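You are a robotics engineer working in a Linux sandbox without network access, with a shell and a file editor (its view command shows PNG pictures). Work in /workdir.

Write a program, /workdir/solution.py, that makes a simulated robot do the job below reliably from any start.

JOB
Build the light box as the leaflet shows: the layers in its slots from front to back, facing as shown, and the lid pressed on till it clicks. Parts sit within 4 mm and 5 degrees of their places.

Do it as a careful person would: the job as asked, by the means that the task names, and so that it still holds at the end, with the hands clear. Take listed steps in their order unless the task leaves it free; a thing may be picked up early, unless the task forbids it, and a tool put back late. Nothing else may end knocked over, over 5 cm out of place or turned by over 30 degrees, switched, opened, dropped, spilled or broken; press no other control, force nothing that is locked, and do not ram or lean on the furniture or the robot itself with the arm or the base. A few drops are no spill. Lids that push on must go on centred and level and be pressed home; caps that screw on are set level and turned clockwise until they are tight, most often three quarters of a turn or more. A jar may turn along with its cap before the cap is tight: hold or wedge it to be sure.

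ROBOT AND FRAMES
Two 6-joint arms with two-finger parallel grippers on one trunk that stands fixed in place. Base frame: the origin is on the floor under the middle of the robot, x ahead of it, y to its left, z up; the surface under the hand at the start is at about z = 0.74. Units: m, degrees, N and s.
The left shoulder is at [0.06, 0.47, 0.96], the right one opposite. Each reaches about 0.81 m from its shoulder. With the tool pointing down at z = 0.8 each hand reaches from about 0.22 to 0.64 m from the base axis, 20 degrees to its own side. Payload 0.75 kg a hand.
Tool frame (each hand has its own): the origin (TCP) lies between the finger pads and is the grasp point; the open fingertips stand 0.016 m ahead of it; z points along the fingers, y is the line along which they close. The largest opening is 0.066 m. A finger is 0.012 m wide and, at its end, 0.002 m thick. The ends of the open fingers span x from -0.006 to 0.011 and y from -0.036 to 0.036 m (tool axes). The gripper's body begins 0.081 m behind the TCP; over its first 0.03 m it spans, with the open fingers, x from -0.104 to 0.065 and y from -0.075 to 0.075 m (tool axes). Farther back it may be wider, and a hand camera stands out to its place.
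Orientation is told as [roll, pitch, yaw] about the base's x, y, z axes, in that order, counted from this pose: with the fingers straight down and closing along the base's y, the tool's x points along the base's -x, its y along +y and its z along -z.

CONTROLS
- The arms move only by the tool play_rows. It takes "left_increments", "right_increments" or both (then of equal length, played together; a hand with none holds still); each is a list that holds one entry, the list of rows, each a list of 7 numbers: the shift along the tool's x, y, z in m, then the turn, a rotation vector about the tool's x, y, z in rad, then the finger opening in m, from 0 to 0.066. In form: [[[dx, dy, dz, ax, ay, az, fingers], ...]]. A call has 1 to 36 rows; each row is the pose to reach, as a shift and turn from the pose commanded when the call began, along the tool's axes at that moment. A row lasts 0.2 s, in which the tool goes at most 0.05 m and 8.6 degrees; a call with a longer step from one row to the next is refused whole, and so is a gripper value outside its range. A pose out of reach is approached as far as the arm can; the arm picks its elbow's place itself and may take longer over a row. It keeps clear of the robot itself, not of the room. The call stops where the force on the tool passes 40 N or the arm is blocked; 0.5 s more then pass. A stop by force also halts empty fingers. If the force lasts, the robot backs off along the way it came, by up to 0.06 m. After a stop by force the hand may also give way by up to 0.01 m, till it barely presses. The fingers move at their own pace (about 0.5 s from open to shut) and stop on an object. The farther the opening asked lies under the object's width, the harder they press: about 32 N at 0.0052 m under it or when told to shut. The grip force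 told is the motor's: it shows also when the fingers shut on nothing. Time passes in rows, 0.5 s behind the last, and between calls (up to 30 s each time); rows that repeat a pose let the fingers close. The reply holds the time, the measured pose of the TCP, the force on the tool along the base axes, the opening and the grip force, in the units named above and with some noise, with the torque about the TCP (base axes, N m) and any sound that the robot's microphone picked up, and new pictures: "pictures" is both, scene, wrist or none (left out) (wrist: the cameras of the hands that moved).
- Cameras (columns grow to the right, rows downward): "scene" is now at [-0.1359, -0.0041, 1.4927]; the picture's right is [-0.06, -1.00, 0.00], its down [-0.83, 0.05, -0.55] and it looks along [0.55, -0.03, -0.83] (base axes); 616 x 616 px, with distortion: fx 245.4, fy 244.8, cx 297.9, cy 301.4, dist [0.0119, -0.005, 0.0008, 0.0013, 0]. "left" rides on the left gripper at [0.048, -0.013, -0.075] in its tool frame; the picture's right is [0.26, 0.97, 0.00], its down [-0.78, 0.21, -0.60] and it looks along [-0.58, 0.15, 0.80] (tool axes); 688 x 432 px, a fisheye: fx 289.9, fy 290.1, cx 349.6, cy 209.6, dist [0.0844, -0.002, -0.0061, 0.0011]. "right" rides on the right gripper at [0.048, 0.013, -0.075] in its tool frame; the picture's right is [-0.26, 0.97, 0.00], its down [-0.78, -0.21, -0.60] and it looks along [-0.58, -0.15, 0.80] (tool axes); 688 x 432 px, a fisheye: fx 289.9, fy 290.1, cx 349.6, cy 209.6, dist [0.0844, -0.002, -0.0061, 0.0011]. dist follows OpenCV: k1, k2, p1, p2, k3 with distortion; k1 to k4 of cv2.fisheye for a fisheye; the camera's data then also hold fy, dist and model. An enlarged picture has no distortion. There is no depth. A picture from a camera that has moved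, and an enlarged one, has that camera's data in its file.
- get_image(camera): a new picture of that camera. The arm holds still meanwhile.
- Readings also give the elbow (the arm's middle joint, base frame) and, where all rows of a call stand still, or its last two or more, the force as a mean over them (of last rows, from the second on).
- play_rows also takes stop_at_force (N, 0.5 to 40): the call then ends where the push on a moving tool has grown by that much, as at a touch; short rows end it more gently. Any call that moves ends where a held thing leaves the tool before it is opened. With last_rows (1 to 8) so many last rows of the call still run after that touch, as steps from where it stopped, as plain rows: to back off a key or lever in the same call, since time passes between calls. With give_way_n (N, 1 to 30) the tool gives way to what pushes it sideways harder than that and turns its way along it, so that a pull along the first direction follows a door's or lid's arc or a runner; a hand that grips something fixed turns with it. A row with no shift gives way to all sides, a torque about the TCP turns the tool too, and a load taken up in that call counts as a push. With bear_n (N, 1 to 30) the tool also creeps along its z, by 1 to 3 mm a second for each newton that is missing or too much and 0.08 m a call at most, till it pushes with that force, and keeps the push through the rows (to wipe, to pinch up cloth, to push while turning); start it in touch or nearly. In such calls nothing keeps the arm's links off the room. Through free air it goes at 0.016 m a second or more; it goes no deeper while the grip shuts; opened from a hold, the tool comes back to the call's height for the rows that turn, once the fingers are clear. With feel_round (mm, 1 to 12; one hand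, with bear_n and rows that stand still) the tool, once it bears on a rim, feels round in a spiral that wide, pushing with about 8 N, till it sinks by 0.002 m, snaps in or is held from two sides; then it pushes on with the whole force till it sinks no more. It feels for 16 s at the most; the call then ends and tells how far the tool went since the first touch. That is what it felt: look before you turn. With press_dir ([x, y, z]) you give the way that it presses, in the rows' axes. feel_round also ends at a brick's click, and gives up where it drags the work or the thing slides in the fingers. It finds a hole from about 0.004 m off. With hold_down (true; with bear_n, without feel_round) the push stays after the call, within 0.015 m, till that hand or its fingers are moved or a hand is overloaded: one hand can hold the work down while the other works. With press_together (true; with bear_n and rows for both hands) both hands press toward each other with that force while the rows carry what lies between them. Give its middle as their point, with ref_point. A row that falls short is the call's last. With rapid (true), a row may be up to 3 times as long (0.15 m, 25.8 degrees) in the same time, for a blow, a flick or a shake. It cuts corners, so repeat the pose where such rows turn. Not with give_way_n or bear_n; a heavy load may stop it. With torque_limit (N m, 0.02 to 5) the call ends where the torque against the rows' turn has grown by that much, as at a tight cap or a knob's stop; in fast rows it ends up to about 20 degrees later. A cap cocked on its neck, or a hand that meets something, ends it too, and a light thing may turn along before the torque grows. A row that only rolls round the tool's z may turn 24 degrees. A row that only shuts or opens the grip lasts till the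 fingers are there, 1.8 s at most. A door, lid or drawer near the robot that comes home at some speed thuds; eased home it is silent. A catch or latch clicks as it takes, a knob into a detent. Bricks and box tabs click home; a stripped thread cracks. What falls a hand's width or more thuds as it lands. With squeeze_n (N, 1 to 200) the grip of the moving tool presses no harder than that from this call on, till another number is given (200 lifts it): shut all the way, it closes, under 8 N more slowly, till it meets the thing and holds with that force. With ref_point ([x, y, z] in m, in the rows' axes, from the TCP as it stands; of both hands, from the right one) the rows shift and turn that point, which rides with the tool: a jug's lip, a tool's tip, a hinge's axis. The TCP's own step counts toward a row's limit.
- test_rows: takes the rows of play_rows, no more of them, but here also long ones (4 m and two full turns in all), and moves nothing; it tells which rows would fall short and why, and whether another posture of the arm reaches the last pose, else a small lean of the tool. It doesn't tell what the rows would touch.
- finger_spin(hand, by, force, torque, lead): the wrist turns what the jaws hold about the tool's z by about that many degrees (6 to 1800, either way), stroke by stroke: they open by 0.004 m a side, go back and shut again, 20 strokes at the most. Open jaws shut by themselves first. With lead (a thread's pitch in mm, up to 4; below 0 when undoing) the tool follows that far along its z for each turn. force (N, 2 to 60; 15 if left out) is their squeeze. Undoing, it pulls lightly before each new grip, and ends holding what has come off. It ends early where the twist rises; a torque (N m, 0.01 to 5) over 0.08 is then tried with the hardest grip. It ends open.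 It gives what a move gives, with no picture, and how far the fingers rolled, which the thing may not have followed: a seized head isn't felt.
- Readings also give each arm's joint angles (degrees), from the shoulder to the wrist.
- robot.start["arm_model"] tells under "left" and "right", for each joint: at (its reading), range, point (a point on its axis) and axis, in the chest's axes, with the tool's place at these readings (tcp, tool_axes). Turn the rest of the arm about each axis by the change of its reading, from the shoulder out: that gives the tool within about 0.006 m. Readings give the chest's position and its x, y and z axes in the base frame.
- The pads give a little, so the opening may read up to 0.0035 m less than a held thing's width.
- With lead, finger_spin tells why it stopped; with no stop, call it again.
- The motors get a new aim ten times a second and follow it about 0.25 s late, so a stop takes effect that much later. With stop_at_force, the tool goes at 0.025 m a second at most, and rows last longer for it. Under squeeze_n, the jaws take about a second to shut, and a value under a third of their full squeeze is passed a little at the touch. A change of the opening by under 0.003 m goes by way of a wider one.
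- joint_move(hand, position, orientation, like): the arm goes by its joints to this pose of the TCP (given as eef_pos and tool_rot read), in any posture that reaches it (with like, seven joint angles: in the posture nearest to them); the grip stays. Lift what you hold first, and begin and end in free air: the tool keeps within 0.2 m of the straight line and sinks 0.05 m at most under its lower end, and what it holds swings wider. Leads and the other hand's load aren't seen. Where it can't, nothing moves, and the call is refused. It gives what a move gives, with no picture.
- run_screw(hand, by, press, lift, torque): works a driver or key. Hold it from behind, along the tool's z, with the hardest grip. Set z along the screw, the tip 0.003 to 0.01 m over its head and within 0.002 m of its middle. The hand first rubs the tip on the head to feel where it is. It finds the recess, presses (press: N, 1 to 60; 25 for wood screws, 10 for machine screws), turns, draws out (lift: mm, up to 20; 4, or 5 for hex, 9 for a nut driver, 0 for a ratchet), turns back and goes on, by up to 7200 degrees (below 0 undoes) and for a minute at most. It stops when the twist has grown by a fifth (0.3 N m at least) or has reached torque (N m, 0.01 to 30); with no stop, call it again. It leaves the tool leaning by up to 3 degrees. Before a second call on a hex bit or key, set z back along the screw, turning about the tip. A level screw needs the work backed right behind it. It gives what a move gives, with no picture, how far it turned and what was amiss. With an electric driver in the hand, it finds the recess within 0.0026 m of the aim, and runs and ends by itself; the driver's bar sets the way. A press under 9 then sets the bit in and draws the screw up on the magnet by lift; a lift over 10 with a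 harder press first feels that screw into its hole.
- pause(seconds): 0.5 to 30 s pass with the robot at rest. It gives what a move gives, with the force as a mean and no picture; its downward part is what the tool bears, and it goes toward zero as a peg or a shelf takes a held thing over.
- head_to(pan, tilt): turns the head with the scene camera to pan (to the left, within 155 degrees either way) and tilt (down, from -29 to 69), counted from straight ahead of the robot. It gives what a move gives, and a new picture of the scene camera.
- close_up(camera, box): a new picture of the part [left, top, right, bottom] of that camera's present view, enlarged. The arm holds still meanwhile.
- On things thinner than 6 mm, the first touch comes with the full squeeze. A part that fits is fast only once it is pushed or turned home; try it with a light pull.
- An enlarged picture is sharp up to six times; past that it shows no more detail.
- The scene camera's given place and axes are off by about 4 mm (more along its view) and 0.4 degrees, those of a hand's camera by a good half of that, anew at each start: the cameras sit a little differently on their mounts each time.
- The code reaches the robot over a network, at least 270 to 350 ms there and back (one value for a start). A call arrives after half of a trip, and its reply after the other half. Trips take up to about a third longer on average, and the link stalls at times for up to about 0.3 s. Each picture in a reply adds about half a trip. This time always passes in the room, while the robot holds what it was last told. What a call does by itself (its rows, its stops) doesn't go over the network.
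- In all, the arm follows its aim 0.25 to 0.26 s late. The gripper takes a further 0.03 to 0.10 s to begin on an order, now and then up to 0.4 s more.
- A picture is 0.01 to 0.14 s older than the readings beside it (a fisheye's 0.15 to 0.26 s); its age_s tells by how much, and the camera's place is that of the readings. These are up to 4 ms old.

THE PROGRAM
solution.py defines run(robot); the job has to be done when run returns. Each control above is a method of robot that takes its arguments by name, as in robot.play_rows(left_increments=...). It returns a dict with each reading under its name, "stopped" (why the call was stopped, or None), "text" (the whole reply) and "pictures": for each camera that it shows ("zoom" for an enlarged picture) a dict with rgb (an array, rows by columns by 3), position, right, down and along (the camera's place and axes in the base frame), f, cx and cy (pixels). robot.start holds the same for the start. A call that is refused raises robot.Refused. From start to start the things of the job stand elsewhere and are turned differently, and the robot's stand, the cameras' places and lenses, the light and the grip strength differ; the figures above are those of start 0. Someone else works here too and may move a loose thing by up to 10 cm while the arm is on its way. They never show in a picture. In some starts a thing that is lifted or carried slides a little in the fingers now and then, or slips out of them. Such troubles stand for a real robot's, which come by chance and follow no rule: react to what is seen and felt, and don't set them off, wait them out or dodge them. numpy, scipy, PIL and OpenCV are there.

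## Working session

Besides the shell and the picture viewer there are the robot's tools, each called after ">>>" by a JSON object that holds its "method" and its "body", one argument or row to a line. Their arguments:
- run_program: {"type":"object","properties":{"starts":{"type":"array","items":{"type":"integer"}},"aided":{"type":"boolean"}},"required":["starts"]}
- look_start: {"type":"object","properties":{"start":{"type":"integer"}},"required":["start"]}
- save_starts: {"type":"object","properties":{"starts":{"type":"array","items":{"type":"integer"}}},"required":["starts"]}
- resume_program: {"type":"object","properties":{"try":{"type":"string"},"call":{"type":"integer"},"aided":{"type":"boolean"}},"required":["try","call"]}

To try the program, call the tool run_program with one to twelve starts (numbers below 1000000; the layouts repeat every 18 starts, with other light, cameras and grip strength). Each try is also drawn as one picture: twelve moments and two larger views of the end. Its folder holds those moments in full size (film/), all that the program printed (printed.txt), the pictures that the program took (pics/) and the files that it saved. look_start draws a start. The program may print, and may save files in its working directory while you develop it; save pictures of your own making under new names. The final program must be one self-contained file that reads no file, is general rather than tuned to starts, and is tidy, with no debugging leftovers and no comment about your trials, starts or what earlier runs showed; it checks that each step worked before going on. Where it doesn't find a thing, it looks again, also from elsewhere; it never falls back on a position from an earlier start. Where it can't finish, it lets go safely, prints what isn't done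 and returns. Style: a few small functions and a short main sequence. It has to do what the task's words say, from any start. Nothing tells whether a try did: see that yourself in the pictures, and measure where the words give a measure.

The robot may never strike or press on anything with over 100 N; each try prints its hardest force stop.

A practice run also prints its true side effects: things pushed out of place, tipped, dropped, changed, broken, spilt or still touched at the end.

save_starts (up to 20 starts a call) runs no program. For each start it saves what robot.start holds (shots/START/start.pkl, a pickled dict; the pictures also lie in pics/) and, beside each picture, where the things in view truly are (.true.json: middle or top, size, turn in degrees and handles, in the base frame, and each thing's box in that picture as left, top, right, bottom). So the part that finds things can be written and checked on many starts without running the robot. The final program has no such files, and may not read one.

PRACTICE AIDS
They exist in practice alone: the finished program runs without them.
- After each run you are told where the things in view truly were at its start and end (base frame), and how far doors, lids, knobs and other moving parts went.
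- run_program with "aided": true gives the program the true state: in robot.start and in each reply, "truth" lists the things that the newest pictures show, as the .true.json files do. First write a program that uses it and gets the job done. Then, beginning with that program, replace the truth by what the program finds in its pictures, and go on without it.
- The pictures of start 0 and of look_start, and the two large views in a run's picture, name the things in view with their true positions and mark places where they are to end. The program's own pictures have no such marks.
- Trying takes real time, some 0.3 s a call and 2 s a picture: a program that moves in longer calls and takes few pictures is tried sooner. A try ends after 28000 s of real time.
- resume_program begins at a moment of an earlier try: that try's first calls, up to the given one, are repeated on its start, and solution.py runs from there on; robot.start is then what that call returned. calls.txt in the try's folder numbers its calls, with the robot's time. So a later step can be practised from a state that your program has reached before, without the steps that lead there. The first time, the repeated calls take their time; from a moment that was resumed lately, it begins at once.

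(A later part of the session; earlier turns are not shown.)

```bash
cd /workdir && cat src/p3_arm.py src/p4_bench.py
```

```text
# ---------------------------------------------------------------- arms

class Arm:
    """One arm. Poses are true ones: the readings corrected by what the hand's camera last saw."""

    FRICTION = np.array([0.25, 0.65, 0.45, 0.15, 0.1, 0.3])
    LIMITS = np.array([(-160, 160), (-60, 75), (0, 135), (-150, 150), (22, 118), (-165, 165)])

    def __init__(self, robot, name):
        self.robot, self.name, self.side = robot, name, -1 if name == "left" else 1
        model = robot.start["arm_model"][name]
        chest = pose(np.transpose(robot.start["chest axes"]), robot.start["chest position"])
        points = 1000 * apply(chest, [model["point"][k] for k in (1, 3, 5)] + [model["tcp"]])
        self.shoulder, self.links = points[0], np.linalg.norm(np.diff(points, axis=0), axis=1)
        self.reading, self.hand = Body(), Thing("hand", hand_boxes(66))
        self.hand.parent, self.opening, self.held = self.reading, 66, None
        self.sag, self.way, self.aim, self.aim_known = np.zeros(6), np.zeros(6), None, False
        self.read(robot.start)
        self.camera = Body(self.hand, inv(self.hand.T) @ camera_pose(robot.start["pictures"][name]))

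    def read(self, reply):
        self.reply, self.width = reply, 1000 * reply[self.name + "_gripper_width"]
        position = np.multiply(reply[self.name + "_eef_pos"], 1000)
        self.reading.T = shift(*position) @ turn("xyz", reply[self.name + "_tool_rot"]) @ turn("y", 180)

    def forward(self, q):
        upper, fore, tool = (shift(z=length) for length in self.links)
        return shift(*self.shoulder) @ turn("ZY", q[:2]) @ upper @ turn("y", q[2]) @ fore @ turn("ZYZ", q[3:]) @ tool

    def joints(self, T):
        upper, fore, tool = self.links
        w = apply(T, (0, 0, -tool)) - self.shoulder
        elbow = np.arccos(np.clip((w @ w - upper ** 2 - fore ** 2) / (2 * upper * fore), -1, 0.99))
        lift = np.arctan2(np.hypot(*w[:2]), w[2]) - np.arctan2(fore * np.sin(elbow), upper + fore * np.cos(elbow))
        q = np.degrees([np.arctan2(w[1], w[0]), lift, elbow])
        wrist = inv(turn("ZY", (q[0], q[1] + q[2]))) @ T
        return np.r_[q, Rotation.from_matrix(wrist[:3, :3]).as_euler("ZYZ", degrees=True)]

    def strain(self, T):
        """0 for a tool pose in easy reach, 1 at the limit, more beyond it."""
        stretch = np.linalg.norm(apply(T, (0, 0, -self.links[2])) - self.shoulder)
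        if stretch > 600:
            return (stretch - 530) / 60
        q = self.joints(T)
        spare = np.minimum(q - self.LIMITS[:, 0], self.LIMITS[:, 1] - q).min()
        return max(0, (stretch - 530) / 60, 1 - spare / 12)

    def jump(self, T):
        """Goes to a pose in free air by the joints, after which the commanded pose is known."""
        angles = Rotation.from_matrix((T @ turn("y", 180))[:3, :3]).as_euler("xyz", degrees=True)
        self.read(self.robot.joint_move(hand=self.name, position=(T[:3, 3] / 1000).tolist(),
                                        orientation=angles.tolist(), like=self.reply[self.name + "_joint angles"]))
        self.aim, self.aim_known = T, True
        self.sag = self.joints(T) - self.joints(self.reading.T) - self.way * self.FRICTION

    def play(self, aims, **options):
        """Sends commanded poses as rows."""
        aims = [T for A, B in zip([self.aim] + aims, aims) for T in between(A, B, 45, 8)]
        for first in range(0, len(aims), 36):
            steps = [gap(self.aim, T) for T in aims[first:first + 36]]
            rows = [np.r_[v[:3] / 1000, np.radians(v[3:]), self.opening / 1000].tolist() for v in steps]
            lead = inv(self.reading.T) @ self.aim
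            self.read(self.robot.play_rows(**{self.name + "_increments": [rows]}, **options))
            self.aim = self.aim @ twist(steps[-1])
            if self.reply["stopped"] or options:
                self.aim, self.aim_known = self.reading.T @ lead, False
            if self.reply["stopped"] and not options:
                raise Trouble(f"the {self.name} arm was stopped: {self.reply['stopped']}")

    def follow(self, path, free=True):
        """Runs through joint angles, commanding each joint ahead by its sag and friction."""
        start = last = self.joints(self.reading.T)
        aims = []
        for q in path:
            self.way = np.clip(self.way + (q - last) / 0.15, -1, 1)
            aims.append(self.forward(q + self.sag + self.way * self.FRICTION))
            last = q
        self.play(aims)
        now = self.joints(self.reading.T)
        lead = last + self.way * self.FRICTION - now
        note_move(self, start, last, now)  # dev
        self.way = np.where(np.abs(now - start) > 0.4, self.way, np.clip(lead / self.FRICTION, -1, 1))
        self.sag += (0.7 if free else 0.2) * np.clip(lead - self.way * self.FRICTION, -1.5, 1.5)

    def move(self, *goals, step=25, free=True):
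        """Takes the tool along straight lines."""
        path = [T for A, B in zip((self.hand.T,) + goals, goals) for T in between(A, B, step)]
        self.follow([self.joints(T @ inv(self.hand.offset)) for T in path], free)

    def swing(self, goal):
        """Takes the tool to a pose by turning all joints evenly."""
        a, b = self.joints(self.reading.T), self.joints(goal @ inv(self.hand.offset))
        self.follow(np.linspace(a, b, int(np.abs((b - a) / (3, 3, 4, 6, 6, 6)).max()) + 2)[1:])

    def carry(self, *goals, **how):
        """Takes the held thing to poses."""
        self.move(*(T @ inv(self.held.offset) for T in goals), **how)

    def settle(self, body, goal, points, tolerance, tries=8):
        """Nudges the hand or what it holds till its points lie within tolerance of their goal."""
        for attempt in range(tries + 1):
            error = np.abs(apply(inv(goal) @ body.T, points) - points).max(0)
            if (error < tolerance).all() or attempt == tries:
                note("settle", attempt, error)  # dev
                return (error < tolerance).all()
            self.move(goal @ inv(body.T) @ self.hand.T, step=3)

    def fingers(self, opening):
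        self.opening = opening
        self.play([self.aim] * 2)
        self.hand.reshape(hand_boxes(self.width))


def camera_pose(picture):
    axes = np.transpose([picture["right"], picture["down"], picture["along"]])
    return pose(Rotation.from_matrix(axes).as_matrix(), np.multiply(picture["position"], 1000))


# ---------------------------------------------------------------- the bench and what is on it

STANDING = (4, 4, 0.7, 0.25, 0.25, 2.5)
IN_GROOVE = (3, 1, 0.5, 2, 0.2, 0.6)
IN_FINGERS = (3, 1.5, 3, 1.5, 3, 1.5)
FOUND = 0.42


class Bench:
    """The robot and all that it knows about the things in front of it."""

    def __init__(self, robot):
        self.robot, self.head, self.lens = robot, Body(), None
        self.arms = [Arm(robot, "left"), Arm(robot, "right")]
        self.board, self.frame = Thing("board", board_boxes()), Thing("frame", frame_boxes())
        self.lid, self.layers = Thing("lid", lid_boxes()), [Layer(name) for name in LAYERS]
        self.things = [self.board, self.frame, self.lid] + self.layers
        self.scene = self.things + [arm.hand for arm in self.arms]

    def turn_head(self, pan, tilt):
        self.lens = self.robot.head_to(pan=pan, tilt=tilt)["pictures"]["scene"]
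        self.head.T = camera_pose(self.lens)

    def head_view(self, point, radius):
        """An enlarged picture of a ball about a point."""
        x, y, depth = apply(inv(self.head.T), point)
        size = np.array(self.lens["rgb"].shape[1::-1])
        half = np.clip(self.lens["f"] * radius / depth, size.min() / 12, size.min() / 2)
        middle = np.array([x, y]) * self.lens["f"] / depth + (self.lens["cx"], self.lens["cy"])
        middle = np.clip(middle, half, size - half)
        box = np.r_[middle - half, middle + half].astype(int).tolist()
        return View(self.robot.close_up(camera="scene", box=box)["pictures"]["zoom"], self.head)

    def hand_view(self, arm):
        height, width = self.robot.start["pictures"][arm.name]["rgb"].shape[:2]
        box = [(width - height) // 2, 0, (width + height) // 2, height]
        return View(self.robot.close_up(camera=arm.name, box=box)["pictures"]["zoom"], arm.camera)

    def sight(self, arm, doubt=1.0):
        """Finds where a hand truly is from what its camera sees."""
        view, before = self.hand_view(arm), arm.hand.offset
        fixed = [thing for thing in self.things if thing.parent is not arm.hand]
        results = []
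        for arm.hand.offset, scale in ((before, doubt), (before, 1.5), (np.eye(4), 1.5), (np.eye(4), 0.8)):
            spread = scale * np.array([5, 5, 5, 2, 2, 2])
            results.append((orient(arm.hand, view, fixed, self.scene, arm.hand.T, spread), arm.hand.offset))
            if results[-1][0] > FOUND + 0.05:
                break
        quality, arm.hand.offset = max(results, key=lambda result: result[0])
        note_sight(self, arm, view, [r[0] for r in results], before)  # dev
        if quality < FOUND - 0.1:
            arm.hand.offset = before
            raise Trouble(f"the {arm.name} hand's camera does not show what was expected")
        return view

    def locate(self, thing, view=None):
        """Finds the frame or the lid where it was, or else anywhere on or beside the board."""
        before = thing.T
        view = view or self.head_view(apply(before, (0, 0, 50)), 170)
        quality = track(thing, [view], self.scene, STANDING)
        note("locate", thing.name, quality, gap(before, thing.T), thing=thing, views=[view], bench=self)  # dev
        if quality < FOUND and not self.look_for(thing):
            thing.T = before
            raise Trouble(f"the {thing.name} was not found")

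    def look_for(self, thing, scene=None):
        scene = scene or self.scene
        for x, z, half_x in ((0, 0, 170), (-440, -BOARD_THICKNESS, 130), (440, -BOARD_THICKNESS, 130)):
            middle = self.board.T @ shift(x, 20, z)
            yaws = range(0, 360 if thing is self.frame else 180, 5)
            search(thing, self.head_view(apply(middle, (0, 0, 40)), 270), scene,
                   [middle @ turn("z", yaw) for yaw in yaws], grid(middle, half_x, 200), STANDING)
            if track(thing, [self.head_view(apply(thing.T, (0, 0, 50)), 170)], scene, STANDING) > FOUND:
                return True
        return False

    def rise(self, arm, height=235):
        """Lifts a hand straight up till it is clear of everything on the board."""
        missing = height - gap(self.board.T, arm.hand.T)[2]
        if missing > 10:
            arm.move(shift(z=missing) @ arm.hand.T)
        if not arm.aim_known:
            arm.jump(arm.aim)

    def rest(self, arm):
        """Takes a hand out of the head camera's view and the other arm's way."""
        goal = self.board.T @ grasp(330 * arm.side, -70, 270, 90 + 70 * arm.side, 15)
        if np.linalg.norm(gap(goal, arm.hand.T)[:3]) > 30:
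            self.rise(arm)
            arm.swing(goal)


def find_board(bench):
    """Finds the board and levels the head camera by it."""
    guess = shift(470, 40, 748) @ turn("z", -90)
    for pan, tilt in ((4, 48), (-8, 42), (16, 54)):
        bench.turn_head(pan, tilt)
        search(bench.board, bench.head_view(guess[:3, 3], 600), [bench.board],
               [guess @ turn("z", yaw) for yaw in range(-30, 31, 2)], grid(guess, 280, 160, 7), (6, 6, 6, 0.4, 0.4, 1))
        view = bench.head_view(apply(bench.board.T, (0, 0, 30)), 400)
        if find_layers(bench, view):
            level = shift(*bench.board.T[:3, 3]) @ turn("z", gap(np.eye(4), bench.board.T)[5])
            bench.head.T = level @ inv(bench.board.T) @ bench.head.T
            bench.board.T = level
            return
    raise Trouble("the board with its nine layers was not found")


def find_layers(bench, view):
    """Tells by colour which layer stands in which groove, then fits each of them."""
    board, layers = bench.board, bench.layers
    scene = [board] + layers
    grooves = [shift(x, y) for x, ys in RACKS.items() for y in ys]
    rim = np.linspace((-50, 0, 97), (50, 0, 97), 15)
    rims = [[view.sample(view.project(apply(board.T @ groove @ turn("x", lean), rim))) for lean in (-3, -1.5, 0, 1.5, 3)]
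            for groove in grooves]
    cost = [np.median(unlike(rims, layer.colour), 2).min(1) for layer in layers]
    for layer, k in zip(layers, linear_sum_assignment(cost)[1]):
        layer.parent, layer.offset, layer.groove = board, grooves[k], grooves[k]
    views = [view] + [bench.head_view(apply(board.T, (x, 0, 50)), 190) for x in RACKS]
    for spread in ((3, 3, 3, 0.3, 0.3, 0.4), (2, 2, 2, 0.3, 0.3, 0.3)):
        board.T = fit(scene, views, scene, board.T, spread)[0] @ board.T
        qualities = [track(layer, views, scene, IN_GROOVE) for layer in layers]
    note("layers", np.array(qualities), views=views, bench=bench)  # dev
    return min(qualities) > FOUND


def survey(bench):
    """Clears the view, finds all things and checks each hand's camera against its fingers."""
    for arm in bench.arms:
        arm.jump(shift(*arm.shoulder) @ grasp(240, 0, 110, 45 * arm.side, 10))
    find_board(bench)
    known = [bench.board] + bench.layers
    for thing in (bench.frame, bench.lid):
        known = known + [thing]
        if not (bench.look_for(thing, known) or bench.look_for(thing, known)):
            raise Trouble(f"the {thing.name} was not found")
    for arm in bench.arms:
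        bench.rest(arm)
        fingers = finger_outline(arm.hand, arm.width, arm.camera.offset[:3, 3])
        before = arm.camera.offset
        if orient(arm.camera, bench.hand_view(arm), [fingers], [], arm.camera.T, (2, 2, 3, 0.1, 0.1, 0.2)) < FOUND:
            arm.camera.offset = before
        note("mount", arm.name, gap(before, arm.camera.offset))  # dev
        bench.sight(arm, 1.5)
```

```bash
cd /workdir && cat src/p5_steps.py src/dev.py
```

```text
# ---------------------------------------------------------------- taking and setting down

def take(bench, arm, thing, grip, opening, widths, look):
    """Brings the open fingers over a thing, looks again, closes them on it and checks the hold."""
    for other in bench.arms:
        if other is not arm:
            bench.rest(other)
    bench.rise(arm)
    arm.opening = opening
    arm.hand.reshape(hand_boxes(opening))
    planned = thing.T
    above = shift(z=max(60, 200 - gap(bench.board.T, planned @ grip)[2]))
    arm.swing(above @ planned @ grip)
    for height, doubt in ((35, 1.0), (12, 0.5)):
        look()
        if np.abs(gap(planned, thing.T)).max() > 12:
            raise Trouble(f"the {thing.name} has been moved")
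        bench.sight(arm, doubt)
        arm.move(shift(z=height) @ thing.T @ grip, step=12)
    arm.settle(arm.hand, thing.T @ grip, [(3, 0, 8)], (1.5, 1.5, 1.5))
    arm.fingers(0)
    note("took", thing.name, arm.width, gap(thing.T @ grip, arm.hand.T), thing=thing)  # dev
    thing.attach(arm.hand)
    arm.held, arm.unloaded = thing, arm.sag.copy()
    if not widths[0] < arm.width < widths[1]:
        release(arm, None, opening)
        raise Trouble(f"the fingers missed the {thing.name}")


def release(arm, onto, opening):
    """Opens the fingers and draws them up off the thing."""
    arm.held.attach(onto)
    arm.held = None
    arm.fingers(opening)
    arm.move(shift(z=35) @ arm.hand.T, step=6)


def set_down(bench, arm, goal, opening):
    """Lowers the held frame or lid till it stands, and lets go."""
    thing = arm.held
    arm.carry(shift(z=4) @ goal, step=8, free=False)
    arm.sag = arm.unloaded
    arm.carry(goal, step=2, free=False)
    v = gap(goal, thing.T)
    thing.T = goal @ twist(v * (1, 1, 0, 0, 0, 1))
    release(arm, None, opening)
    bench.rise(arm)


def easiest(options):
    """Of (arm, tool poses, handicap, result) the result that strains its arm least."""
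    rated = [(max(map(arm.strain, poses)), handicap, result) for arm, poses, handicap, result in options]
    return min(rated, key=lambda entry: entry[0] ** 2 + entry[1] + 9 * (entry[0] > 1))[::2]


# ---------------------------------------------------------------- making room

def layer_grasp(bench, layer, frame_pose):
    """The strain and the (arm, grip) with which a layer is best taken to its slot."""
    seat = frame_pose @ layer.seat
    stations = (layer.T, layer.T @ shift(z=120), seat, seat @ shift(z=120))
    grips = [(arm, tilt, grasp(layer.tab, 0, 109, 90 + 90 * arm.side, tilt))
             for arm in bench.arms for tilt in (22, 30, 38, 46)]
    return easiest((arm, [T @ grip for T in stations], (tilt / 50) ** 2, (arm, grip)) for arm, tilt, grip in grips)


def work_spot(bench):
    """The pose at the front of the lane between the racks in which the frame is easiest to fill."""
    spots = [(abs(yaw) / 150, bench.board.T @ shift(x, -78 + abs(yaw) / 2) @ turn("z", yaw))
             for yaw in (-20, -10, 0, 10, 20) for x in np.linspace(-1, 1, 3) * (32 - 0.7 * abs(yaw))]
    return min(spots, key=lambda s: s[0] + max(layer_grasp(bench, layer, s[1])[0] for layer in bench.layers))[1]


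def lid_grasp(bench, goals):
    """The strain and the (arm, grip, goal) with which the lid is best taken to one of some poses."""
    lid, up = bench.lid.T, shift(z=130)
    grips = [(tilt, grasp(0, 0, LID_TOP + 11, yaw, tilt)) for yaw in range(0, 360, 30) for tilt in (0, 12, 24, 36)]
    return easiest((arm, [T @ grip for T in (lid, up @ lid, goal, shift(z=30) @ goal)], tilt / 40, (arm, grip, goal))
                   for arm in bench.arms for tilt, grip in grips for goal in goals)


def lift_lid(bench, goals):
    """Takes the lid by its knob and carries it above one of some poses, just over the layers."""
    lid = bench.lid
    strain, (arm, grip, goal) = lid_grasp(bench, goals)
    note("lid grasp", arm.name, strain, gap(np.eye(4), grip))  # dev
    if strain > 1.15:
        raise Trouble("the lid is out of reach")
    take(bench, arm, lid, grip, 50, (18, 30), lambda: bench.locate(lid))
    arm.carry(shift(z=25) @ lid.T, step=8)
    arm.carry(shift(z=152 - gap(bench.board.T, lid.T)[2]) @ lid.T)
    arm.carry(shift(z=152 - gap(bench.board.T, goal)[2]) @ goal)
    return arm, goal


def set_lid_aside(bench, spot):
    """Puts the lid on the table beside the board, by the arm that is nearer to the work."""
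    bench.locate(bench.lid)
    if abs(gap(bench.board.T, bench.lid.T)[0]) > 300:
        return
    side = min(bench.arms, key=lambda arm: np.linalg.norm(arm.shoulder - spot[:3, 3])).side
    goals = [bench.board.T @ shift(425 * side, -40, -BOARD_THICKNESS) @ turn("z", yaw) for yaw in (90, -90, 60, -120, 120, -60)]
    arm, goal = lift_lid(bench, goals)
    arm.carry(shift(z=25) @ goal)
    set_down(bench, arm, goal, 50)
    bench.locate(bench.lid)


def frame_routes(bench, spot):
    """Ways for the frame to the spot: to the middle of the lane, round either way, then across."""
    frame = bench.frame.T
    x, y = gap(bench.board.T, spot)[:2]
    yaw = gap(frame, spot)[5]
    middle = pose(frame[:3, :3], apply(bench.board.T, (x if abs(yaw) < 15 else 0, y, 0)))
    for angle in (yaw, yaw - 360 * np.sign(yaw)):
        turning = [middle @ turn("z", a) for a in np.linspace(0, angle, int(abs(angle) / 12) + 2)[1:]]
        yield [frame] + between(frame, middle, 25) + turning + between(turning[-1], spot, 25)


def touches(bench, tool, opening):
    """Whether a hand in this pose would come near any layer."""
    points = apply(tool, Thing("hand", hand_boxes(opening)).edges[:, 0])
    return any(layer.contains(apply(inv(layer.T), points), 6).any() for layer in bench.layers)


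def shift_frame(bench, spot):
    """Takes the frame by a wall and moves it as far toward the spot as one hold allows."""
    walls = [(0, 50, 0), (0, -49, 0), (72, 0, 90), (-72, 0, 90)]
    plans = []
    for route, arm, (x, y, yaw), flip, tilt in itertools.product(frame_routes(bench, spot), bench.arms, walls,
                                                                 (0, 180), (0, 15, 30, 42)):
        grip = grasp(x, y, FRAME_TOP - 13, yaw + flip, tilt)
        strains = list(itertools.takewhile(lambda s: s < 1, (arm.strain(T @ grip) for T in route)))
        if len(strains) > 1:
            cost = len(route) - len(strains) + max(strains) ** 2 + tilt / 60 + 0.3 * (y < 0)
            plans.append((cost, arm, grip, route[1:len(strains)]))
    for cost, arm, grip, route in sorted(plans, key=lambda plan: plan[0]):
        if not any(touches(bench, T @ grip, 36) for T in (bench.frame.T, route[-1])):
            note("frame plan", arm.name, cost, gap(np.eye(4), grip), len(route))  # dev
            take(bench, arm, bench.frame, grip, 36, (1, 20), lambda: bench.locate(bench.frame))
            arm.carry(shift(z=12) @ bench.frame.T, step=4)
            arm.carry(*(shift(z=10) @ T for T in route), step=13, free=False)
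            return set_down(bench, arm, route[-1], 36)
    raise Trouble("the frame is out of reach")


def bring_frame(bench, spot):
    for _ in range(5):
        bench.locate(bench.frame)
        if (np.abs(gap(spot, bench.frame.T)) < (12, 12, 5, 3, 3, 6)).all():
            return
        shift_frame(bench, spot)
    raise Trouble("the frame did not get to the front of the board")


# ---------------------------------------------------------------- building

CORNERS = np.array([(-69, 0, 0), (69, 0, 0)])


def watch(bench, arm, doubt):
    """Measures the frame, the hand and what it holds, with the head's camera and the hand's."""
    frame, held = bench.frame, arm.held
    views = [bench.head_view(apply(frame.T, (0, 0, 115)), 170)]
    bench.locate(frame, views[0])
    views.append(bench.sight(arm, doubt))
    before = held.offset  # dev
    quality = track(held, views, bench.scene, IN_FINGERS, inv(held.offset))
    note("held", held.name, quality, gap(inv(before), inv(held.offset)), "in frame", gap(frame.T, held.T), thing=held, views=views, bench=bench)  # dev
    if quality < FOUND - 0.1:
        raise Trouble(f"the {held.name} is not in the fingers as it was")


def enter_slot(bench, arm, layer):
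    """Lines the layer up over its slot and lowers it a little; tells whether both corners went in."""
    def at(height):
        return bench.frame.T @ layer.seat @ shift(z=FRAME_TOP - FRAME_FLOOR + height)

    arm.carry(at(9), step=6)
    watch(bench, arm, 0.4)
    arm.settle(layer, at(6), CORNERS, (1.5, 1.5, 3))
    arm.settle(layer, at(2), CORNERS, (1.5, 2, 2), tries=4)
    arm.carry(at(-12), step=2.5, free=False)
    watch(bench, arm, 0.4)
    corners = apply(inv(at(0)) @ layer.T, CORNERS)
    note("entered", corners.ravel())  # dev
    return np.abs(corners[:, 1]).max() < 4 and corners[:, 2].max() < -4


def insert(bench, layer):
    """Takes a layer by its tab and slides it down its slot."""
    frame = bench.frame

    def look():
        view = bench.head_view(apply(layer.T, (0, 0, 70)), 150)
        if track(layer, [view], bench.scene, IN_GROOVE) < FOUND:
            raise Trouble(f"the {layer.name} is not where it was")

    strain, (arm, grip) = layer_grasp(bench, layer, frame.T)
    note("=== layer", layer.name, arm.name, strain, np.degrees(np.arccos(-grip[2, 2])))  # dev
    take(bench, arm, layer, grip, 26, (0.15, 6), look)
    arm.carry(layer.T @ shift(z=25), step=5, free=False)
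    over = frame.T @ layer.seat @ shift(z=LAYER_HEIGHT + 14)
    arm.carry(shift(z=over[2, 3] - layer.T[2, 3]) @ layer.T)
    arm.carry(over)
    watch(bench, arm, 1.0)
    for _ in range(4):
        if enter_slot(bench, arm, layer):
            break
        arm.carry(shift(z=25) @ layer.T, step=5)
    else:
        raise Trouble(f"the {layer.name} did not go into its slot")
    for height in (70, 45, 20, 5):
        arm.carry(frame.T @ layer.seat @ shift(z=height), step=5, free=False)
        note("slide", gap(frame.T @ layer.seat, layer.T), arm.reply[arm.name + "_contact_force"])  # dev
        if height == 45:
            watch(bench, arm, 0.4)
    release(arm, frame, 9)
    layer.offset = layer.seat
    views = [bench.head_view(apply(frame.T, (0, 0, 80)), 150)]
    bench.locate(frame, views[0])
    views.append(bench.sight(arm, 0.6))
    quality = track(layer, views, bench.scene, (1, 2, 2, 0.3, 0.5, 0.5))
    note("seated", layer.name, quality, gap(layer.seat, layer.offset), thing=layer, views=views, bench=bench)  # dev


def close_lid(bench):
    lid, frame = bench.lid, bench.frame
    for arm in bench.arms:
        bench.rest(arm)
    bench.locate(lid)
    arm, goal = lift_lid(bench, [frame.T @ shift(z=LID_SEAT) @ turn("z", yaw) for yaw in (0, 180)])
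    watch(bench, arm, 1.0)


def run(robot):
    bench = Bench(robot)
    dev_start(bench)  # dev
    survey(bench)
    spot = work_spot(bench)
    note("spot", gap(bench.board.T, spot))  # dev
    set_lid_aside(bench, spot)
    bring_frame(bench, spot)
    for layer in bench.layers:
        insert(bench, layer)
    close_lid(bench)


# ======== development hooks
import pickle, time, os
np.set_printoptions(precision=1, suppress=True, linewidth=220)
DEV = dict(truth={}, calls=0, moves=[], sights=[], n=0, clock=0)
def _short(n):
    w = n.split()
    return w[0] if w[0] in [k.split()[0] for k in LAYERS] else w[-1]
def draw(view, bench):
    im = np.uint8(view.rgb[..., ::-1]).copy()
    for t in bench.things:
        for u in view.project(seen_edges(t, view, bench.scene)[0]):
            cv2.circle(im, tuple(int(a) for a in u * 16), 12, (255, 255, 0) if t.colour is None else (0, 0, 255), -1, cv2.LINE_AA, 4)
    return im
def note(*a, thing=None, views=(), bench=None):
    a = [round(float(x), 2) if isinstance(x, (float, np.floating)) else x for x in a]
    if thing is not None and _short(thing.name) in DEV['truth']:
        t = DEV['truth'][_short(thing.name)]
        c = apply(thing.T, (0, 0, {'frame': 60, 'lid': 25, 'board': 3}.get(thing.name, 59.5)))
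        a += ['| est-true', c - np.array(t['centre']) * 1000, 'yaw', round(np.degrees(np.arctan2(thing.T[1, 0], thing.T[0, 0])), 1), t['yaw'], 'tilt', t['tilt']]
    for k, v in enumerate(views):
        os.makedirs('ov', exist_ok=True)
        cv2.imwrite('ov/%04d_%s%d.jpg' % (DEV['calls'], a[0], k), draw(v, bench), [1, 88])
    print('[%d]' % DEV['calls'], *a)
def note_move(arm, start, last, now):
    DEV['moves'].append((DEV['calls'], arm.name, start, last, now, arm.sag.copy(), arm.way.copy(), arm.held and arm.held.name))
def note_sight(bench, arm, view, q, before):
    DEV['sights'].append((DEV['calls'], arm.name, arm.joints(arm.reading.T), arm.reading.T, arm.hand.offset, max(q), arm.held and arm.held.name))
    note('sight', arm.name, [round(x, 2) for x in q], gap(np.eye(4), arm.hand.offset), 'change', gap(before, arm.hand.offset), views=[view], bench=bench)
class Spy:
    def __init__(s, r): s._r = r; s.start = r.start; s.Refused = r.Refused
    def __getattr__(s, n):
        if n.startswith('_'): raise AttributeError(n)
        def f(**k):
            r = getattr(s._r, n)(**k)
            DEV['calls'] += 1
            for t in r.get('truth') or []: DEV['truth'][_short(t['name'])] = t
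            known = ('clock', 'left_', 'right_', 'chest', 'head pan', 'left joints', 'right joints', 'pictures')
            extra = [l for l in r['text'].split('\n') if l and not l.startswith(known) and 'it has an f, cx' not in l]
            if extra or r['stopped']: print('[%d] !!' % DEV['calls'], n, r['stopped'], extra)
            return r
        return f
def dev_start(bench):
    DEV['bench'] = bench
def snapshot(tag):
    b = DEV['bench']; r = b.robot
    b.robot = None
    for a in b.arms: a.robot = None
    os.makedirs('snap', exist_ok=True)
    objs = [b, b.head] + b.scene + b.arms + [a.camera for a in b.arms] + [a.reading for a in b.arms]
    class P(pickle.Pickler):
        def persistent_id(s, o):
            for i, x in enumerate(objs):
                if x is o: return i
    P(open('snap/%04d.pkl' % DEV['calls'], 'wb')).dump([o.__dict__ for o in objs])
    print('[%d] snapshot' % DEV['calls'], tag)
    b.robot = r
    for a in b.arms: a.robot = r
def restore(robot, path, start):
    class R: pass
    r = R(); r.start = pickle.load(open('/workdir/shots/%d/start.pkl' % (start % 18), 'rb'))
    b = Bench(r)
    objs = [b, b.head] + b.scene + b.arms + [a.camera for a in b.arms] + [a.reading for a in b.arms]
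    class U(pickle.Unpickler):
        def persistent_load(s, i): return objs[i]
    for o, d in zip(objs, U(open(path, 'rb')).load()):
        if o in b.things:
            for k in ('edges', 'low', 'high'): d.pop(k)
        o.__dict__.update(d)
    if robot is not None: robot.start = r.start
    b.robot = robot
    for a in b.arms: a.robot = robot
    DEV['bench'] = b; DEV['calls'] = int(os.path.basename(path)[:4])
    return b
def _wrap(name):
    f = globals()[name]
    def g(*a, **k):
        snapshot(name); return f(*a, **k)
    globals()[name] = g
for _n in ('set_lid_aside', 'shift_frame', 'insert', 'close_lid'): _wrap(_n)
_run = run
def run(robot):
    t0 = time.time()
    try: (globals().get('experiment') or _run)(Spy(robot))
    finally:
        pickle.dump({k: DEV[k] for k in ('moves', 'sights')}, open('dev.pkl', 'wb'))
        print('real %d s, cpu %d s' % (time.time() - t0, time.process_time()))
        print((' ' * 200 + '\n') * 14)
```

```bash
cd /workdir && ls runs/009_start6 && grep -v '^\s*$' runs/009_start6/printed.txt | cut -c1-230 | head -90
```

```text
calls.txt
dev.pkl
film
film.png
ov
pics
printed.txt
snap
solution.py
[4] search board [0.0, 0.64, 0.64, 0.63, 0.64, 0.49, 0.37, 0.45, 0.36] | est-true [-1.5 -3.2  1.5] yaw -90.3 -90.0 tilt 0
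[7] layers [0.7 1.  0.9 0.9 0.9 0.8 0.9 0.8 0.9]
[8] search frame [0.0, 0.7, 0.7, 0.63, 0.7, 0.64, 0.63, 0.71, 0.64] | est-true [-1.1 -3.7  0.7] yaw -90.2 -90.0 tilt 0
[10] search lid [0.0, 0.92, 0.91, 0.58, 0.54, 0.0, 0.4, 0.56, 0.4] | est-true [-2.  -3.6  1.3] yaw -90.2 -90.0 tilt 0
[13] mount left [ 0.   1.7  2.1  0.  -0.   0. ]
[14] sight left [0.64] [-6.6 -3.2 -2.8  1.8 -3.5 -3.4] change [-6.6 -3.2 -2.8  1.8 -3.5 -3.4]
[16] mount right [ 1.4  3.6 -4.8 -0.   0.  -0.2]
[17] sight right [0.62] [ 4.8  2.2 -2.   1.3  1.1 -1.8] change [ 4.8  2.2 -2.   1.3  1.1 -1.8]
[17] spot [  0. -78.   0.   0.   0.   0.]
[17] snapshot set_lid_aside
[18] locate lid 0.94 [-0.   0.2 -0.2  0.  -0.  -0. ] | est-true [-1.9 -3.6  0.8] yaw -90.2 -90.0 tilt 0
[18] lid grasp left 0 [  3.   0.  50.   0. 180.   0.]
[20] locate lid 0.95 [-0.   0.1 -0.2  0.  -0.  -0. ] | est-true [-1.8 -3.6  0.6] yaw -90.2 -90.0 tilt 0
[21] sight left [0.67] [ 0.5 -5.6 -4.1  3.3 -1.9 -3.2] change [ 7.2 -2.1 -1.7  1.5  1.6  0.1]
[23] locate lid 0.92 [-0.   0.1 -0.1  0.  -0.   0. ] | est-true [-1.8 -3.6  0.5] yaw -90.2 -90.0 tilt 0
[24] sight left [0.67] [ 0.2 -3.6 -3.6  2.8 -1.6 -4.4] change [-0.4  2.   0.4 -0.5  0.2 -1.2]
[26] settle 1 [0.5 0.3 0.7]
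[27] took lid 25.2 [ 0.3 -1.1  0.4  0.  -0.1  0.2] | est-true [-2.8 -3.6  0.5] yaw -90.2 -90.0 tilt 0
[37] locate lid 0.76 [-0.7  0.   0.  -0.  -0.3  1.4] | est-true [-0.3 -3.   1.5] yaw 1.0 1.0 tilt 0
[38] locate frame 0.65 [ 0.  -0.6  0.7  0.  -0.  -0.1] | est-true [-3.2 -3.9  2.7] yaw -90.2 -90.0 tilt 0
[38] snapshot shift_frame
[38] frame plan left 0.18 [-72.   -3.  115.  127.3 127.3  -0. ] 8
[40] locate frame 0.65 [-0.  -0.   0.1  0.   0.   0. ] | est-true [-3.3 -3.9  2.8] yaw -90.2 -90.0 tilt 0
[41] sight left [0.6] [-4.1  0.5 -5.7 -3.4 -2.1 -2.5] change [-4.7  3.7 -2.1 -6.1 -0.7  2. ]
[43] locate frame 0.66 [ 0.1 -0.3  0.3  0.  -0.  -0. ] | est-true [-3.6 -3.9  3.1] yaw -90.3 -90.0 tilt 0
[44] sight left [0.58] [-4.2 -0.7 -4.5 -3.3 -2.4 -2.7] change [ 0.1 -1.3  1.1  0.1 -0.3 -0.3]
[47] settle 2 [0.4 0.3 0.6]
[48] took frame 16.0 [ 1.  -0.  -0.6  0.2 -0.3 -0.2] | est-true [-3.6 -2.9  3.1] yaw -90.3 -90.0 tilt 0
[56] locate frame 0.61 [-0.2  1.  -0.3  0.   0.   1.5] | est-true [-3.5 -3.9  1.1] yaw -88.7 -89.0 tilt 0
[56] snapshot insert
[56] === layer clear pane left 0 22.0
[59] sight left [0.61] [-6.7 -0.7 -6.6 -0.  -4.  -3.7] change [-2.7  0.  -2.   3.2 -1.5 -1.1]
[62] sight left [0.64] [-5.2  0.8 -5.9 -0.3 -3.5 -4.5] change [ 1.5  1.7  0.6 -0.3  0.5 -0.8]
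[64] settle 1 [0.5 0.1 0.1]
[65] took clear pane 1.4 [-0.1 -0.4  0.2  0.1 -0.1  0.2] | est-true [-2.3 -3.4  1.3] yaw -90.9 -90.0 tilt 2
[69] locate frame 0.56 [ 0.1 -0.8  0.2 -0.2 -0.  -0.2] | est-true [-4.1 -4.   1.3] yaw -88.9 -89.0 tilt 0
[70] sight left [0.65] [-3.2 -4.9 -7.8  2.4 -2.5 -4.2] change [ 2.3 -5.5 -2.   2.7  1.1  0.2]
[70] held clear pane 0.53 [-1.2 -1.5 -4.5  1.2 -0.2 -0.5] in frame [ -6.2 -49.8 141.8  -1.2   1.5  -1.2] | est-true [-2.1 -2.4 -4.2] yaw -90.1 -90.0 tilt 3
[72] locate frame 0.63 [ 0.  -0.3 -0.1 -0.1 -0.  -0.1] | est-true [-4.2 -4.   1.1] yaw -89.0 -89.0 tilt 0
[73] sight left [0.62] [-2.2 -6.1 -9.3  2.3 -2.2 -4.4] change [ 1.  -1.2 -1.5 -0.1  0.4 -0.2]
[73] held clear pane 0.46 [ 1.4 -1.2 -0.7 -0.3  0.2 -0.3] in frame [ -0.7 -43.  127.9  -0.2   0.5  -0. ] | est-true [-2.2 -3.6 -2.2] yaw -89.0 -89.0 tilt 2
[75] settle 2 [0.9 0.8 2.1]
[76] settle 1 [0.8 1.3 0.2]
[78] locate frame 0.62 [ 0.1 -0.1  0.2  0.  -0.1  0. ] | est-true [-4.3 -4.   1.4] yaw -88.9 -89.0 tilt 0
[79] sight left [0.56] [-2.1 -5.5 -9.7  2.3 -2.1 -4.6] change [ 0.   0.5 -0.5 -0.   0.1 -0.3]
[79] held clear pane 0.49 [-0.5 -1.3 -2.   0.7 -0.  -0.2] in frame [  0.2 -36.6 106.    0.6   0.2   0.4] | est-true [-0.8 -2.9 -3.9] yaw -88.6 -88.0 tilt 1
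[79] entered [-68.8   4.  -13.8  69.2   4.9 -14.1]
[82] locate frame 0.63 [-0.1 -0.4 -0.  -0.1  0.1 -0. ] | est-true [-4.5 -4.   1.4] yaw -88.9 -89.0 tilt 0
[83] sight left [0.61] [-2.3 -6.4 -9.7  2.2 -2.3 -4.5] change [-0.1 -0.9  0.1 -0.1 -0.2  0.1]
[83] held clear pane 0.47 [ 0.1  0.3  0.9 -0.6 -0.3  0.3] in frame [  1.4 -43.6 131.   -0.2  -0.5  -0.3] | est-true [-1.8 -2.8 -3.8] yaw -89.3 -89.0 tilt 3
[84] settle 1 [0.4 0.6 0.6]
[85] settle 1 [0.5 0.6 1.4]
[87] locate frame 0.6 [ 0.3  0.1  0.3  0.  -0.1 -0.1] | est-true [-4.5 -4.2  1.6] yaw -89.0 -89.0 tilt 0
[88] sight left [0.6] [-0.1 -3.1 -6.5  2.7 -3.6 -4.5] change [ 2.1  3.6  3.   0.6 -1.3  0.1]
[88] held clear pane 0.49 [ 1.2  1.1  0.9  1.1 -1.3 -0.2] in frame [ -0.7 -36.  105.9   0.6   0.3   0.6] | est-true [ 0.6 -3.2 -5.7] yaw -88.5 -88.0 tilt 1
[88] entered [-69.7   4.3 -13.8  68.3   5.6 -14.5]
[91] locate frame 0.59 [-0.1 -0.1 -0.   0.   0.1  0. ] | est-true [-4.6 -4.1  1.6] yaw -89.0 -89.0 tilt 0
[92] sight left [0.65] [-1.8 -3.1 -7.3  3.2 -2.7 -4.5] change [-1.8 -0.2 -0.7  0.4  0.9 -0. ]
[92] held clear pane 0.52 [ 0.3  4.4  3.4 -0.3  0.8  0.2] in frame [  0.7 -48.9 135.   -0.7  -0.2  -0.3] | est-true [-3.8 -3.3 -1.5] yaw -89.3 -89.0 tilt 3
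[93] settle 1 [0.1 0.4 1.4]
[94] settle 1 [0.1 0.4 0.5]
[96] locate frame 0.59 [ 0.1  0.1  0.2  0.  -0.1 -0. ] | est-true [-4.5 -4.1  1.8] yaw -89.0 -89.0 tilt 0
[97] sight left [0.63] [-0.5 -2.9 -7.1  2.6 -3.6 -4.6] change [ 1.3  0.4  0.1 -0.6 -1.  -0.1]
[97] held clear pane 0.49 [ 1.6  0.3  1.8 -0.4 -0.3 -0.8] in frame [  1.2 -41.1 109.1   0.1  -0.6  -0.4] | est-true [-5.  -3.1  1.7] yaw -89.4 -89.0 tilt 2
[97] entered [-67.8   0.4 -11.7  70.2  -0.6 -10.2]
[98] slide [-0.2 -0.2 69.4 -0.2  0.1 -0.1] [0.3, 0.4, 2.7]
[99] slide [-0.4 -1.  45.  -0.1  0.1  0. ] [0.4, -0.6, 3.5]
[100] locate frame 0.61 [ 0.   0.1  0.   0.  -0.   0.2] | est-true [-4.4 -4.1  1.8] yaw -88.8 -89.0 tilt 0
[101] sight left [0.53] [-1.  -2.  -6.5  2.6 -3.6 -5.3] change [-0.5  0.9  0.6 -0.  -0.  -0.6]
[101] held clear pane 0.59 [ 0.1 -0.2 -0.8  0.9 -1.2 -0.2] in frame [ -1.9 -39.2  56.9   0.5   1.4   0.5] | est-true [-3.8 -3.2 -0.5] yaw -88.3 -89.0 tilt 1
[102] slide [-0.2 -0.7 20.   0.1  0.3 -0.1] [-1.7, 0.2, 6.5]
[103] slide [ 0.1 -1.1  5.8 -0.   0.1 -0. ] [-1.3, 0.0, 4.5]
[106] locate frame 0.58 [-0.   0.1 -0.2  0.2  0.1  0.9] | est-true [-4.5 -3.2  1.7] yaw -88.0 -88.0 tilt 0
[107] sight left [0.53] [-2.6 -1.3 -6.7  2.  -3.7 -5.6] change [-1.7  0.5 -0.1 -0.5 -0.1 -0.3]
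[107] seated clear pane 0.51 [-1.2 -1.1  0.3  0.3  0.4  0.6] | est-true [-4.8 -2.8  0.6] yaw -87.4 -88.0 tilt 0
[107] snapshot insert
[107] === layer black layer right 0.07 30.0
[112] sight right [0.58] [ 3.2  7.1 -3.1  0.8  1.8 -2.3] change [-1.7  4.9 -1.2 -0.5  0.7 -0.6]
[115] sight right [0.62] [ 4.   6.9 -2.2  0.4  1.7 -2.1] change [ 0.7 -0.2  1.  -0.4 -0.2  0.3]
[117] settle 1 [1.4 0.1 1.2]
[118] took black layer 0.9 [ 1.4  0.7  1.7 -0.3 -0.  -0. ] | est-true [-2.8 -4.4  2.2] yaw -90.3 -90.0 tilt 2
[122] locate frame 0.57 [-0.  -0.1 -0.4 -0.1  0.  -0.1] | est-true [-4.4 -3.2  1.2] yaw -88.1 -88.0 tilt 0
[123] sight right [0.67] [ 1.3  7.8 -1.6  1.4  1.4 -1.4] change [-2.7  0.9  0.4  1.  -0.2  0.7]
[123] held black layer 0.81 [-1.6 -0.6  0.5 -0.6 -0.1  0.5] in frame [ -3.3 -31.3 151.4   1.5   0.2  -0.6] | est-true [-5.3 -4.1  2.4] yaw -88.7 -88.0 tilt 0
[125] locate frame 0.57 [-0.1  0.3  0.   0.1  0.   0. ] | est-true [-4.2 -3.1  1.2] yaw -88.1 -88.0 tilt 0
[126] sight right [0.64] [ 1.3  8.2 -1.   1.3  1.5 -1.5] change [ 0.   0.4  0.7 -0.1  0.1 -0.1]
[126] held black layer 0.8 [-0.1 -0.1  0.6 -0.   0.1 -0.1] in frame [  0.4 -30.7 128.8  -0.2  -0.1  -0.2] | est-true [-6.1 -3.5  2.7] yaw -88.3 -88.0 tilt 1
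[126] settle 0 [0.4 0.3 2.9]
[127] settle 1 [1.  0.4 1.3]
[129] locate frame 0.58 [ 0.1  0.2 -0.1  0.1 -0.1 -0.1] | est-true [-4.1 -3.2  1.1] yaw -88.2 -88.0 tilt 0
```

```bash
cd /workdir && grep -v '^\s*$' runs/009_start6/printed.txt | cut -c1-230 | tail -42; nproc; free -g
```

```text
[347] snapshot insert
[347] === layer green lamp panel left 0 22.0
[352] sight left [0.69] [-7.3 -0.6 -2.8 -0.3 -3.8 -4.4] change [-5.3 -0.1  2.8 -2.3 -1.7  0.7]
[355] sight left [0.72] [-6.1  0.4 -3.  -0.5 -3.5 -4.7] change [ 1.1  1.1 -0.2 -0.2  0.2 -0.3]
[357] settle 1 [0.4 0.4 0.5]
[358] took green lamp panel 1.1 [-0.4 -0.1 -0.1  0.1 -0.2  0.1] | est-true [-1.2 -3.5  1.7] yaw -90.2 -90.0 tilt 2
[362] locate frame 0.6 [-0.1  2.3 -0.1  0.   0.1  0. ] | est-true [ 0.2 -4.   0.1] yaw -87.5 -87.0 tilt 0
[363] sight left [0.62] [-2.  -2.1 -6.5  1.6 -3.  -3.8] change [ 4.1 -2.1 -3.8  2.1  0.6  0.8]
[363] held green lamp panel 0.79 [ 0.3 -1.3 -3.6 -0.7 -0.  -0.4] in frame [ -5.8  28.1 140.3  -2.8   1.   -2.6] | est-true [-0.4 -3.3 -1.6] yaw -90.1 -90.0 tilt 3
[365] locate frame 0.64 [-0.   0.1  0.1  0.1  0.  -0. ] | est-true [ 0.2 -4.   0.2] yaw -87.5 -87.0 tilt 0
[366] sight left [0.68] [-0.6 -0.1 -4.3  2.4 -3.1 -4.4] change [ 1.3  2.1  2.   0.8 -0.  -0.6]
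[366] held green lamp panel 0.77 [ 0.2  0.3  1.   0.1 -0.  -0.2] in frame [ -0.8  41.8 127.   -0.9   0.1   0.3] | est-true [ 0.6 -2.8 -1.6] yaw -87.2 -87.0 tilt 0
[366] settle 0 [0.8 1.2 1.1]
[367] settle 1 [0.3 1.4 0.2]
[369] locate frame 0.64 [-0.  -0.1  0.1  0.  -0.   0. ] | est-true [ 0.1 -4.   0.4] yaw -87.5 -87.0 tilt 0
[370] sight left [0.61] [-1.  -1.3 -5.1  1.6 -2.7 -4.5] change [-0.4 -1.2 -0.7 -0.8  0.3 -0. ]
[370] held green lamp panel 0.8 [-0.  -0.4 -0.6 -0.6  0.  -0.1] in frame [  0.9  41.  111.4   0.4   0.1   0.2] | est-true [-0.4 -3.5 -1. ] yaw -87.3 -87.0 tilt 1
[370] entered [-68.1  -0.2  -8.5  69.9   0.2  -8.7]
[371] slide [ 0.2 -0.1 69.8  0.   0.1 -0.1] [0.1, 0.0, 2.2]
[372] slide [ 0.   0.1 44.7 -0.   0.2  0. ] [-0.2, 0.9, 4.6]
[373] locate frame 0.65 [ 0.  -0.1  0.2  0.  -0.   0. ] | est-true [ 0.  -3.   0.6] yaw -87.5 -87.0 tilt 0
[374] sight left [0.56] [-1.4  0.4 -5.2  1.2 -2.7 -4.9] change [-0.5  1.6 -0.  -0.4  0.  -0.5]
[374] held green lamp panel 0.8 [-0.4  0.1 -0.4 -0.8  0.4 -0.7] in frame [ 1.  41.9 58.5 -0.3 -0.1 -0.4] | est-true [ 0.1 -3.2 -0.6] yaw -87.9 -87.0 tilt 0
[375] slide [ 1.2 -1.3 20.5 -0.2 -0.3 -0.2] [-0.4, -1.5, 3.0]
[376] slide [ 1.1 -1.3  5.5  0.2 -0.1 -0.3] [-0.2, 1.9, 2.9]
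[379] locate frame 0.59 [ 0.2 -0.1 -0.1 -0.  -0.  -0. ] | est-true [-0.  -3.2  0.5] yaw -87.6 -87.0 tilt 0
[380] sight left [0.5] [-1.   0.7 -5.4  1.  -3.  -5.2] change [ 0.4  0.4 -0.2 -0.2 -0.3 -0.3]
[380] seated green lamp panel 0.81 [-0.1  0.7 -1.  -0.1 -0.1 -0. ] | est-true [ 1.4 -3.3 -1.2] yaw -87.6 -87.0 tilt 0
[380] snapshot close_lid
[383] locate lid 0.76 [ 0.1  0.  -0.1  0.  -0.1 -0. ] | est-true [-0.3 -3.   1.4] yaw 0.9 1.0 tilt 0
[383] lid grasp left 0.07 [  1.5   2.6  50.  -90.  155.9   0. ]
[385] locate lid 0.77 [ 0.1  0.1 -0.1  0.  -0.  -0. ] | est-true [-0.2 -2.9  1.3] yaw 0.9 1.0 tilt 0
[386] sight left [0.67] [ 7.5 -3.1 -1.5  2.1  3.1 -4.2] change [ 8.9 -3.   3.5  0.9  6.1  1. ]
[388] locate lid 0.76 [ 0.   0.1 -0.1  0.   0.   0. ] | est-true [-0.2 -2.9  1.2] yaw 0.9 1.0 tilt 0
[389] sight left [0.68] [ 4.6 -1.4 -0.7  1.3  2.3 -5.5] change [-3.   1.6  0.5 -0.8 -0.8 -1.3]
[391] settle 1 [0.  1.2 0.3]
[392] took lid 24.8 [-0.   1.3  1.1 -0.3  0.3 -0.2] | est-true [ 1.8 -3.9  1.2] yaw 0.9 1.0 tilt 0
[395] !! play_rows None ['left hand out of reach, approached as far as the arm can: row 17 (row 17: joint 6 at its end (1 is at the shoulder); short by 0.006 m and 1.0 degrees)']
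[396] locate frame 0.63 [-0.1 -0.1  0.4 -0.   0.   0. ] | est-true [-0.2 -3.1  0.9] yaw -87.5 -87.0 tilt 0
[397] sight left [0.44, 0.45, 0.23, 0.18] [ 6.6 -7.4 -2.7  4.8  3.2 -5.2] change [ 2.7 -5.9 -1.8  3.4  1.   0.4]
[397] held lid 0.35 [-2.  -1.1  0.3  0.2  0.1 -0.6] in frame [-86.1  20.4 151.1   2.8  -3.1 159.6] | est-true [15.3 -0.1 -0.6] yaw 72.2 71.0 tilt 6
real 624 s, cpu 35 s
2
               total        used        free      shared  buff/cache   available
Mem:               3           0           3           0           0           3
Swap:              0           0           0
```

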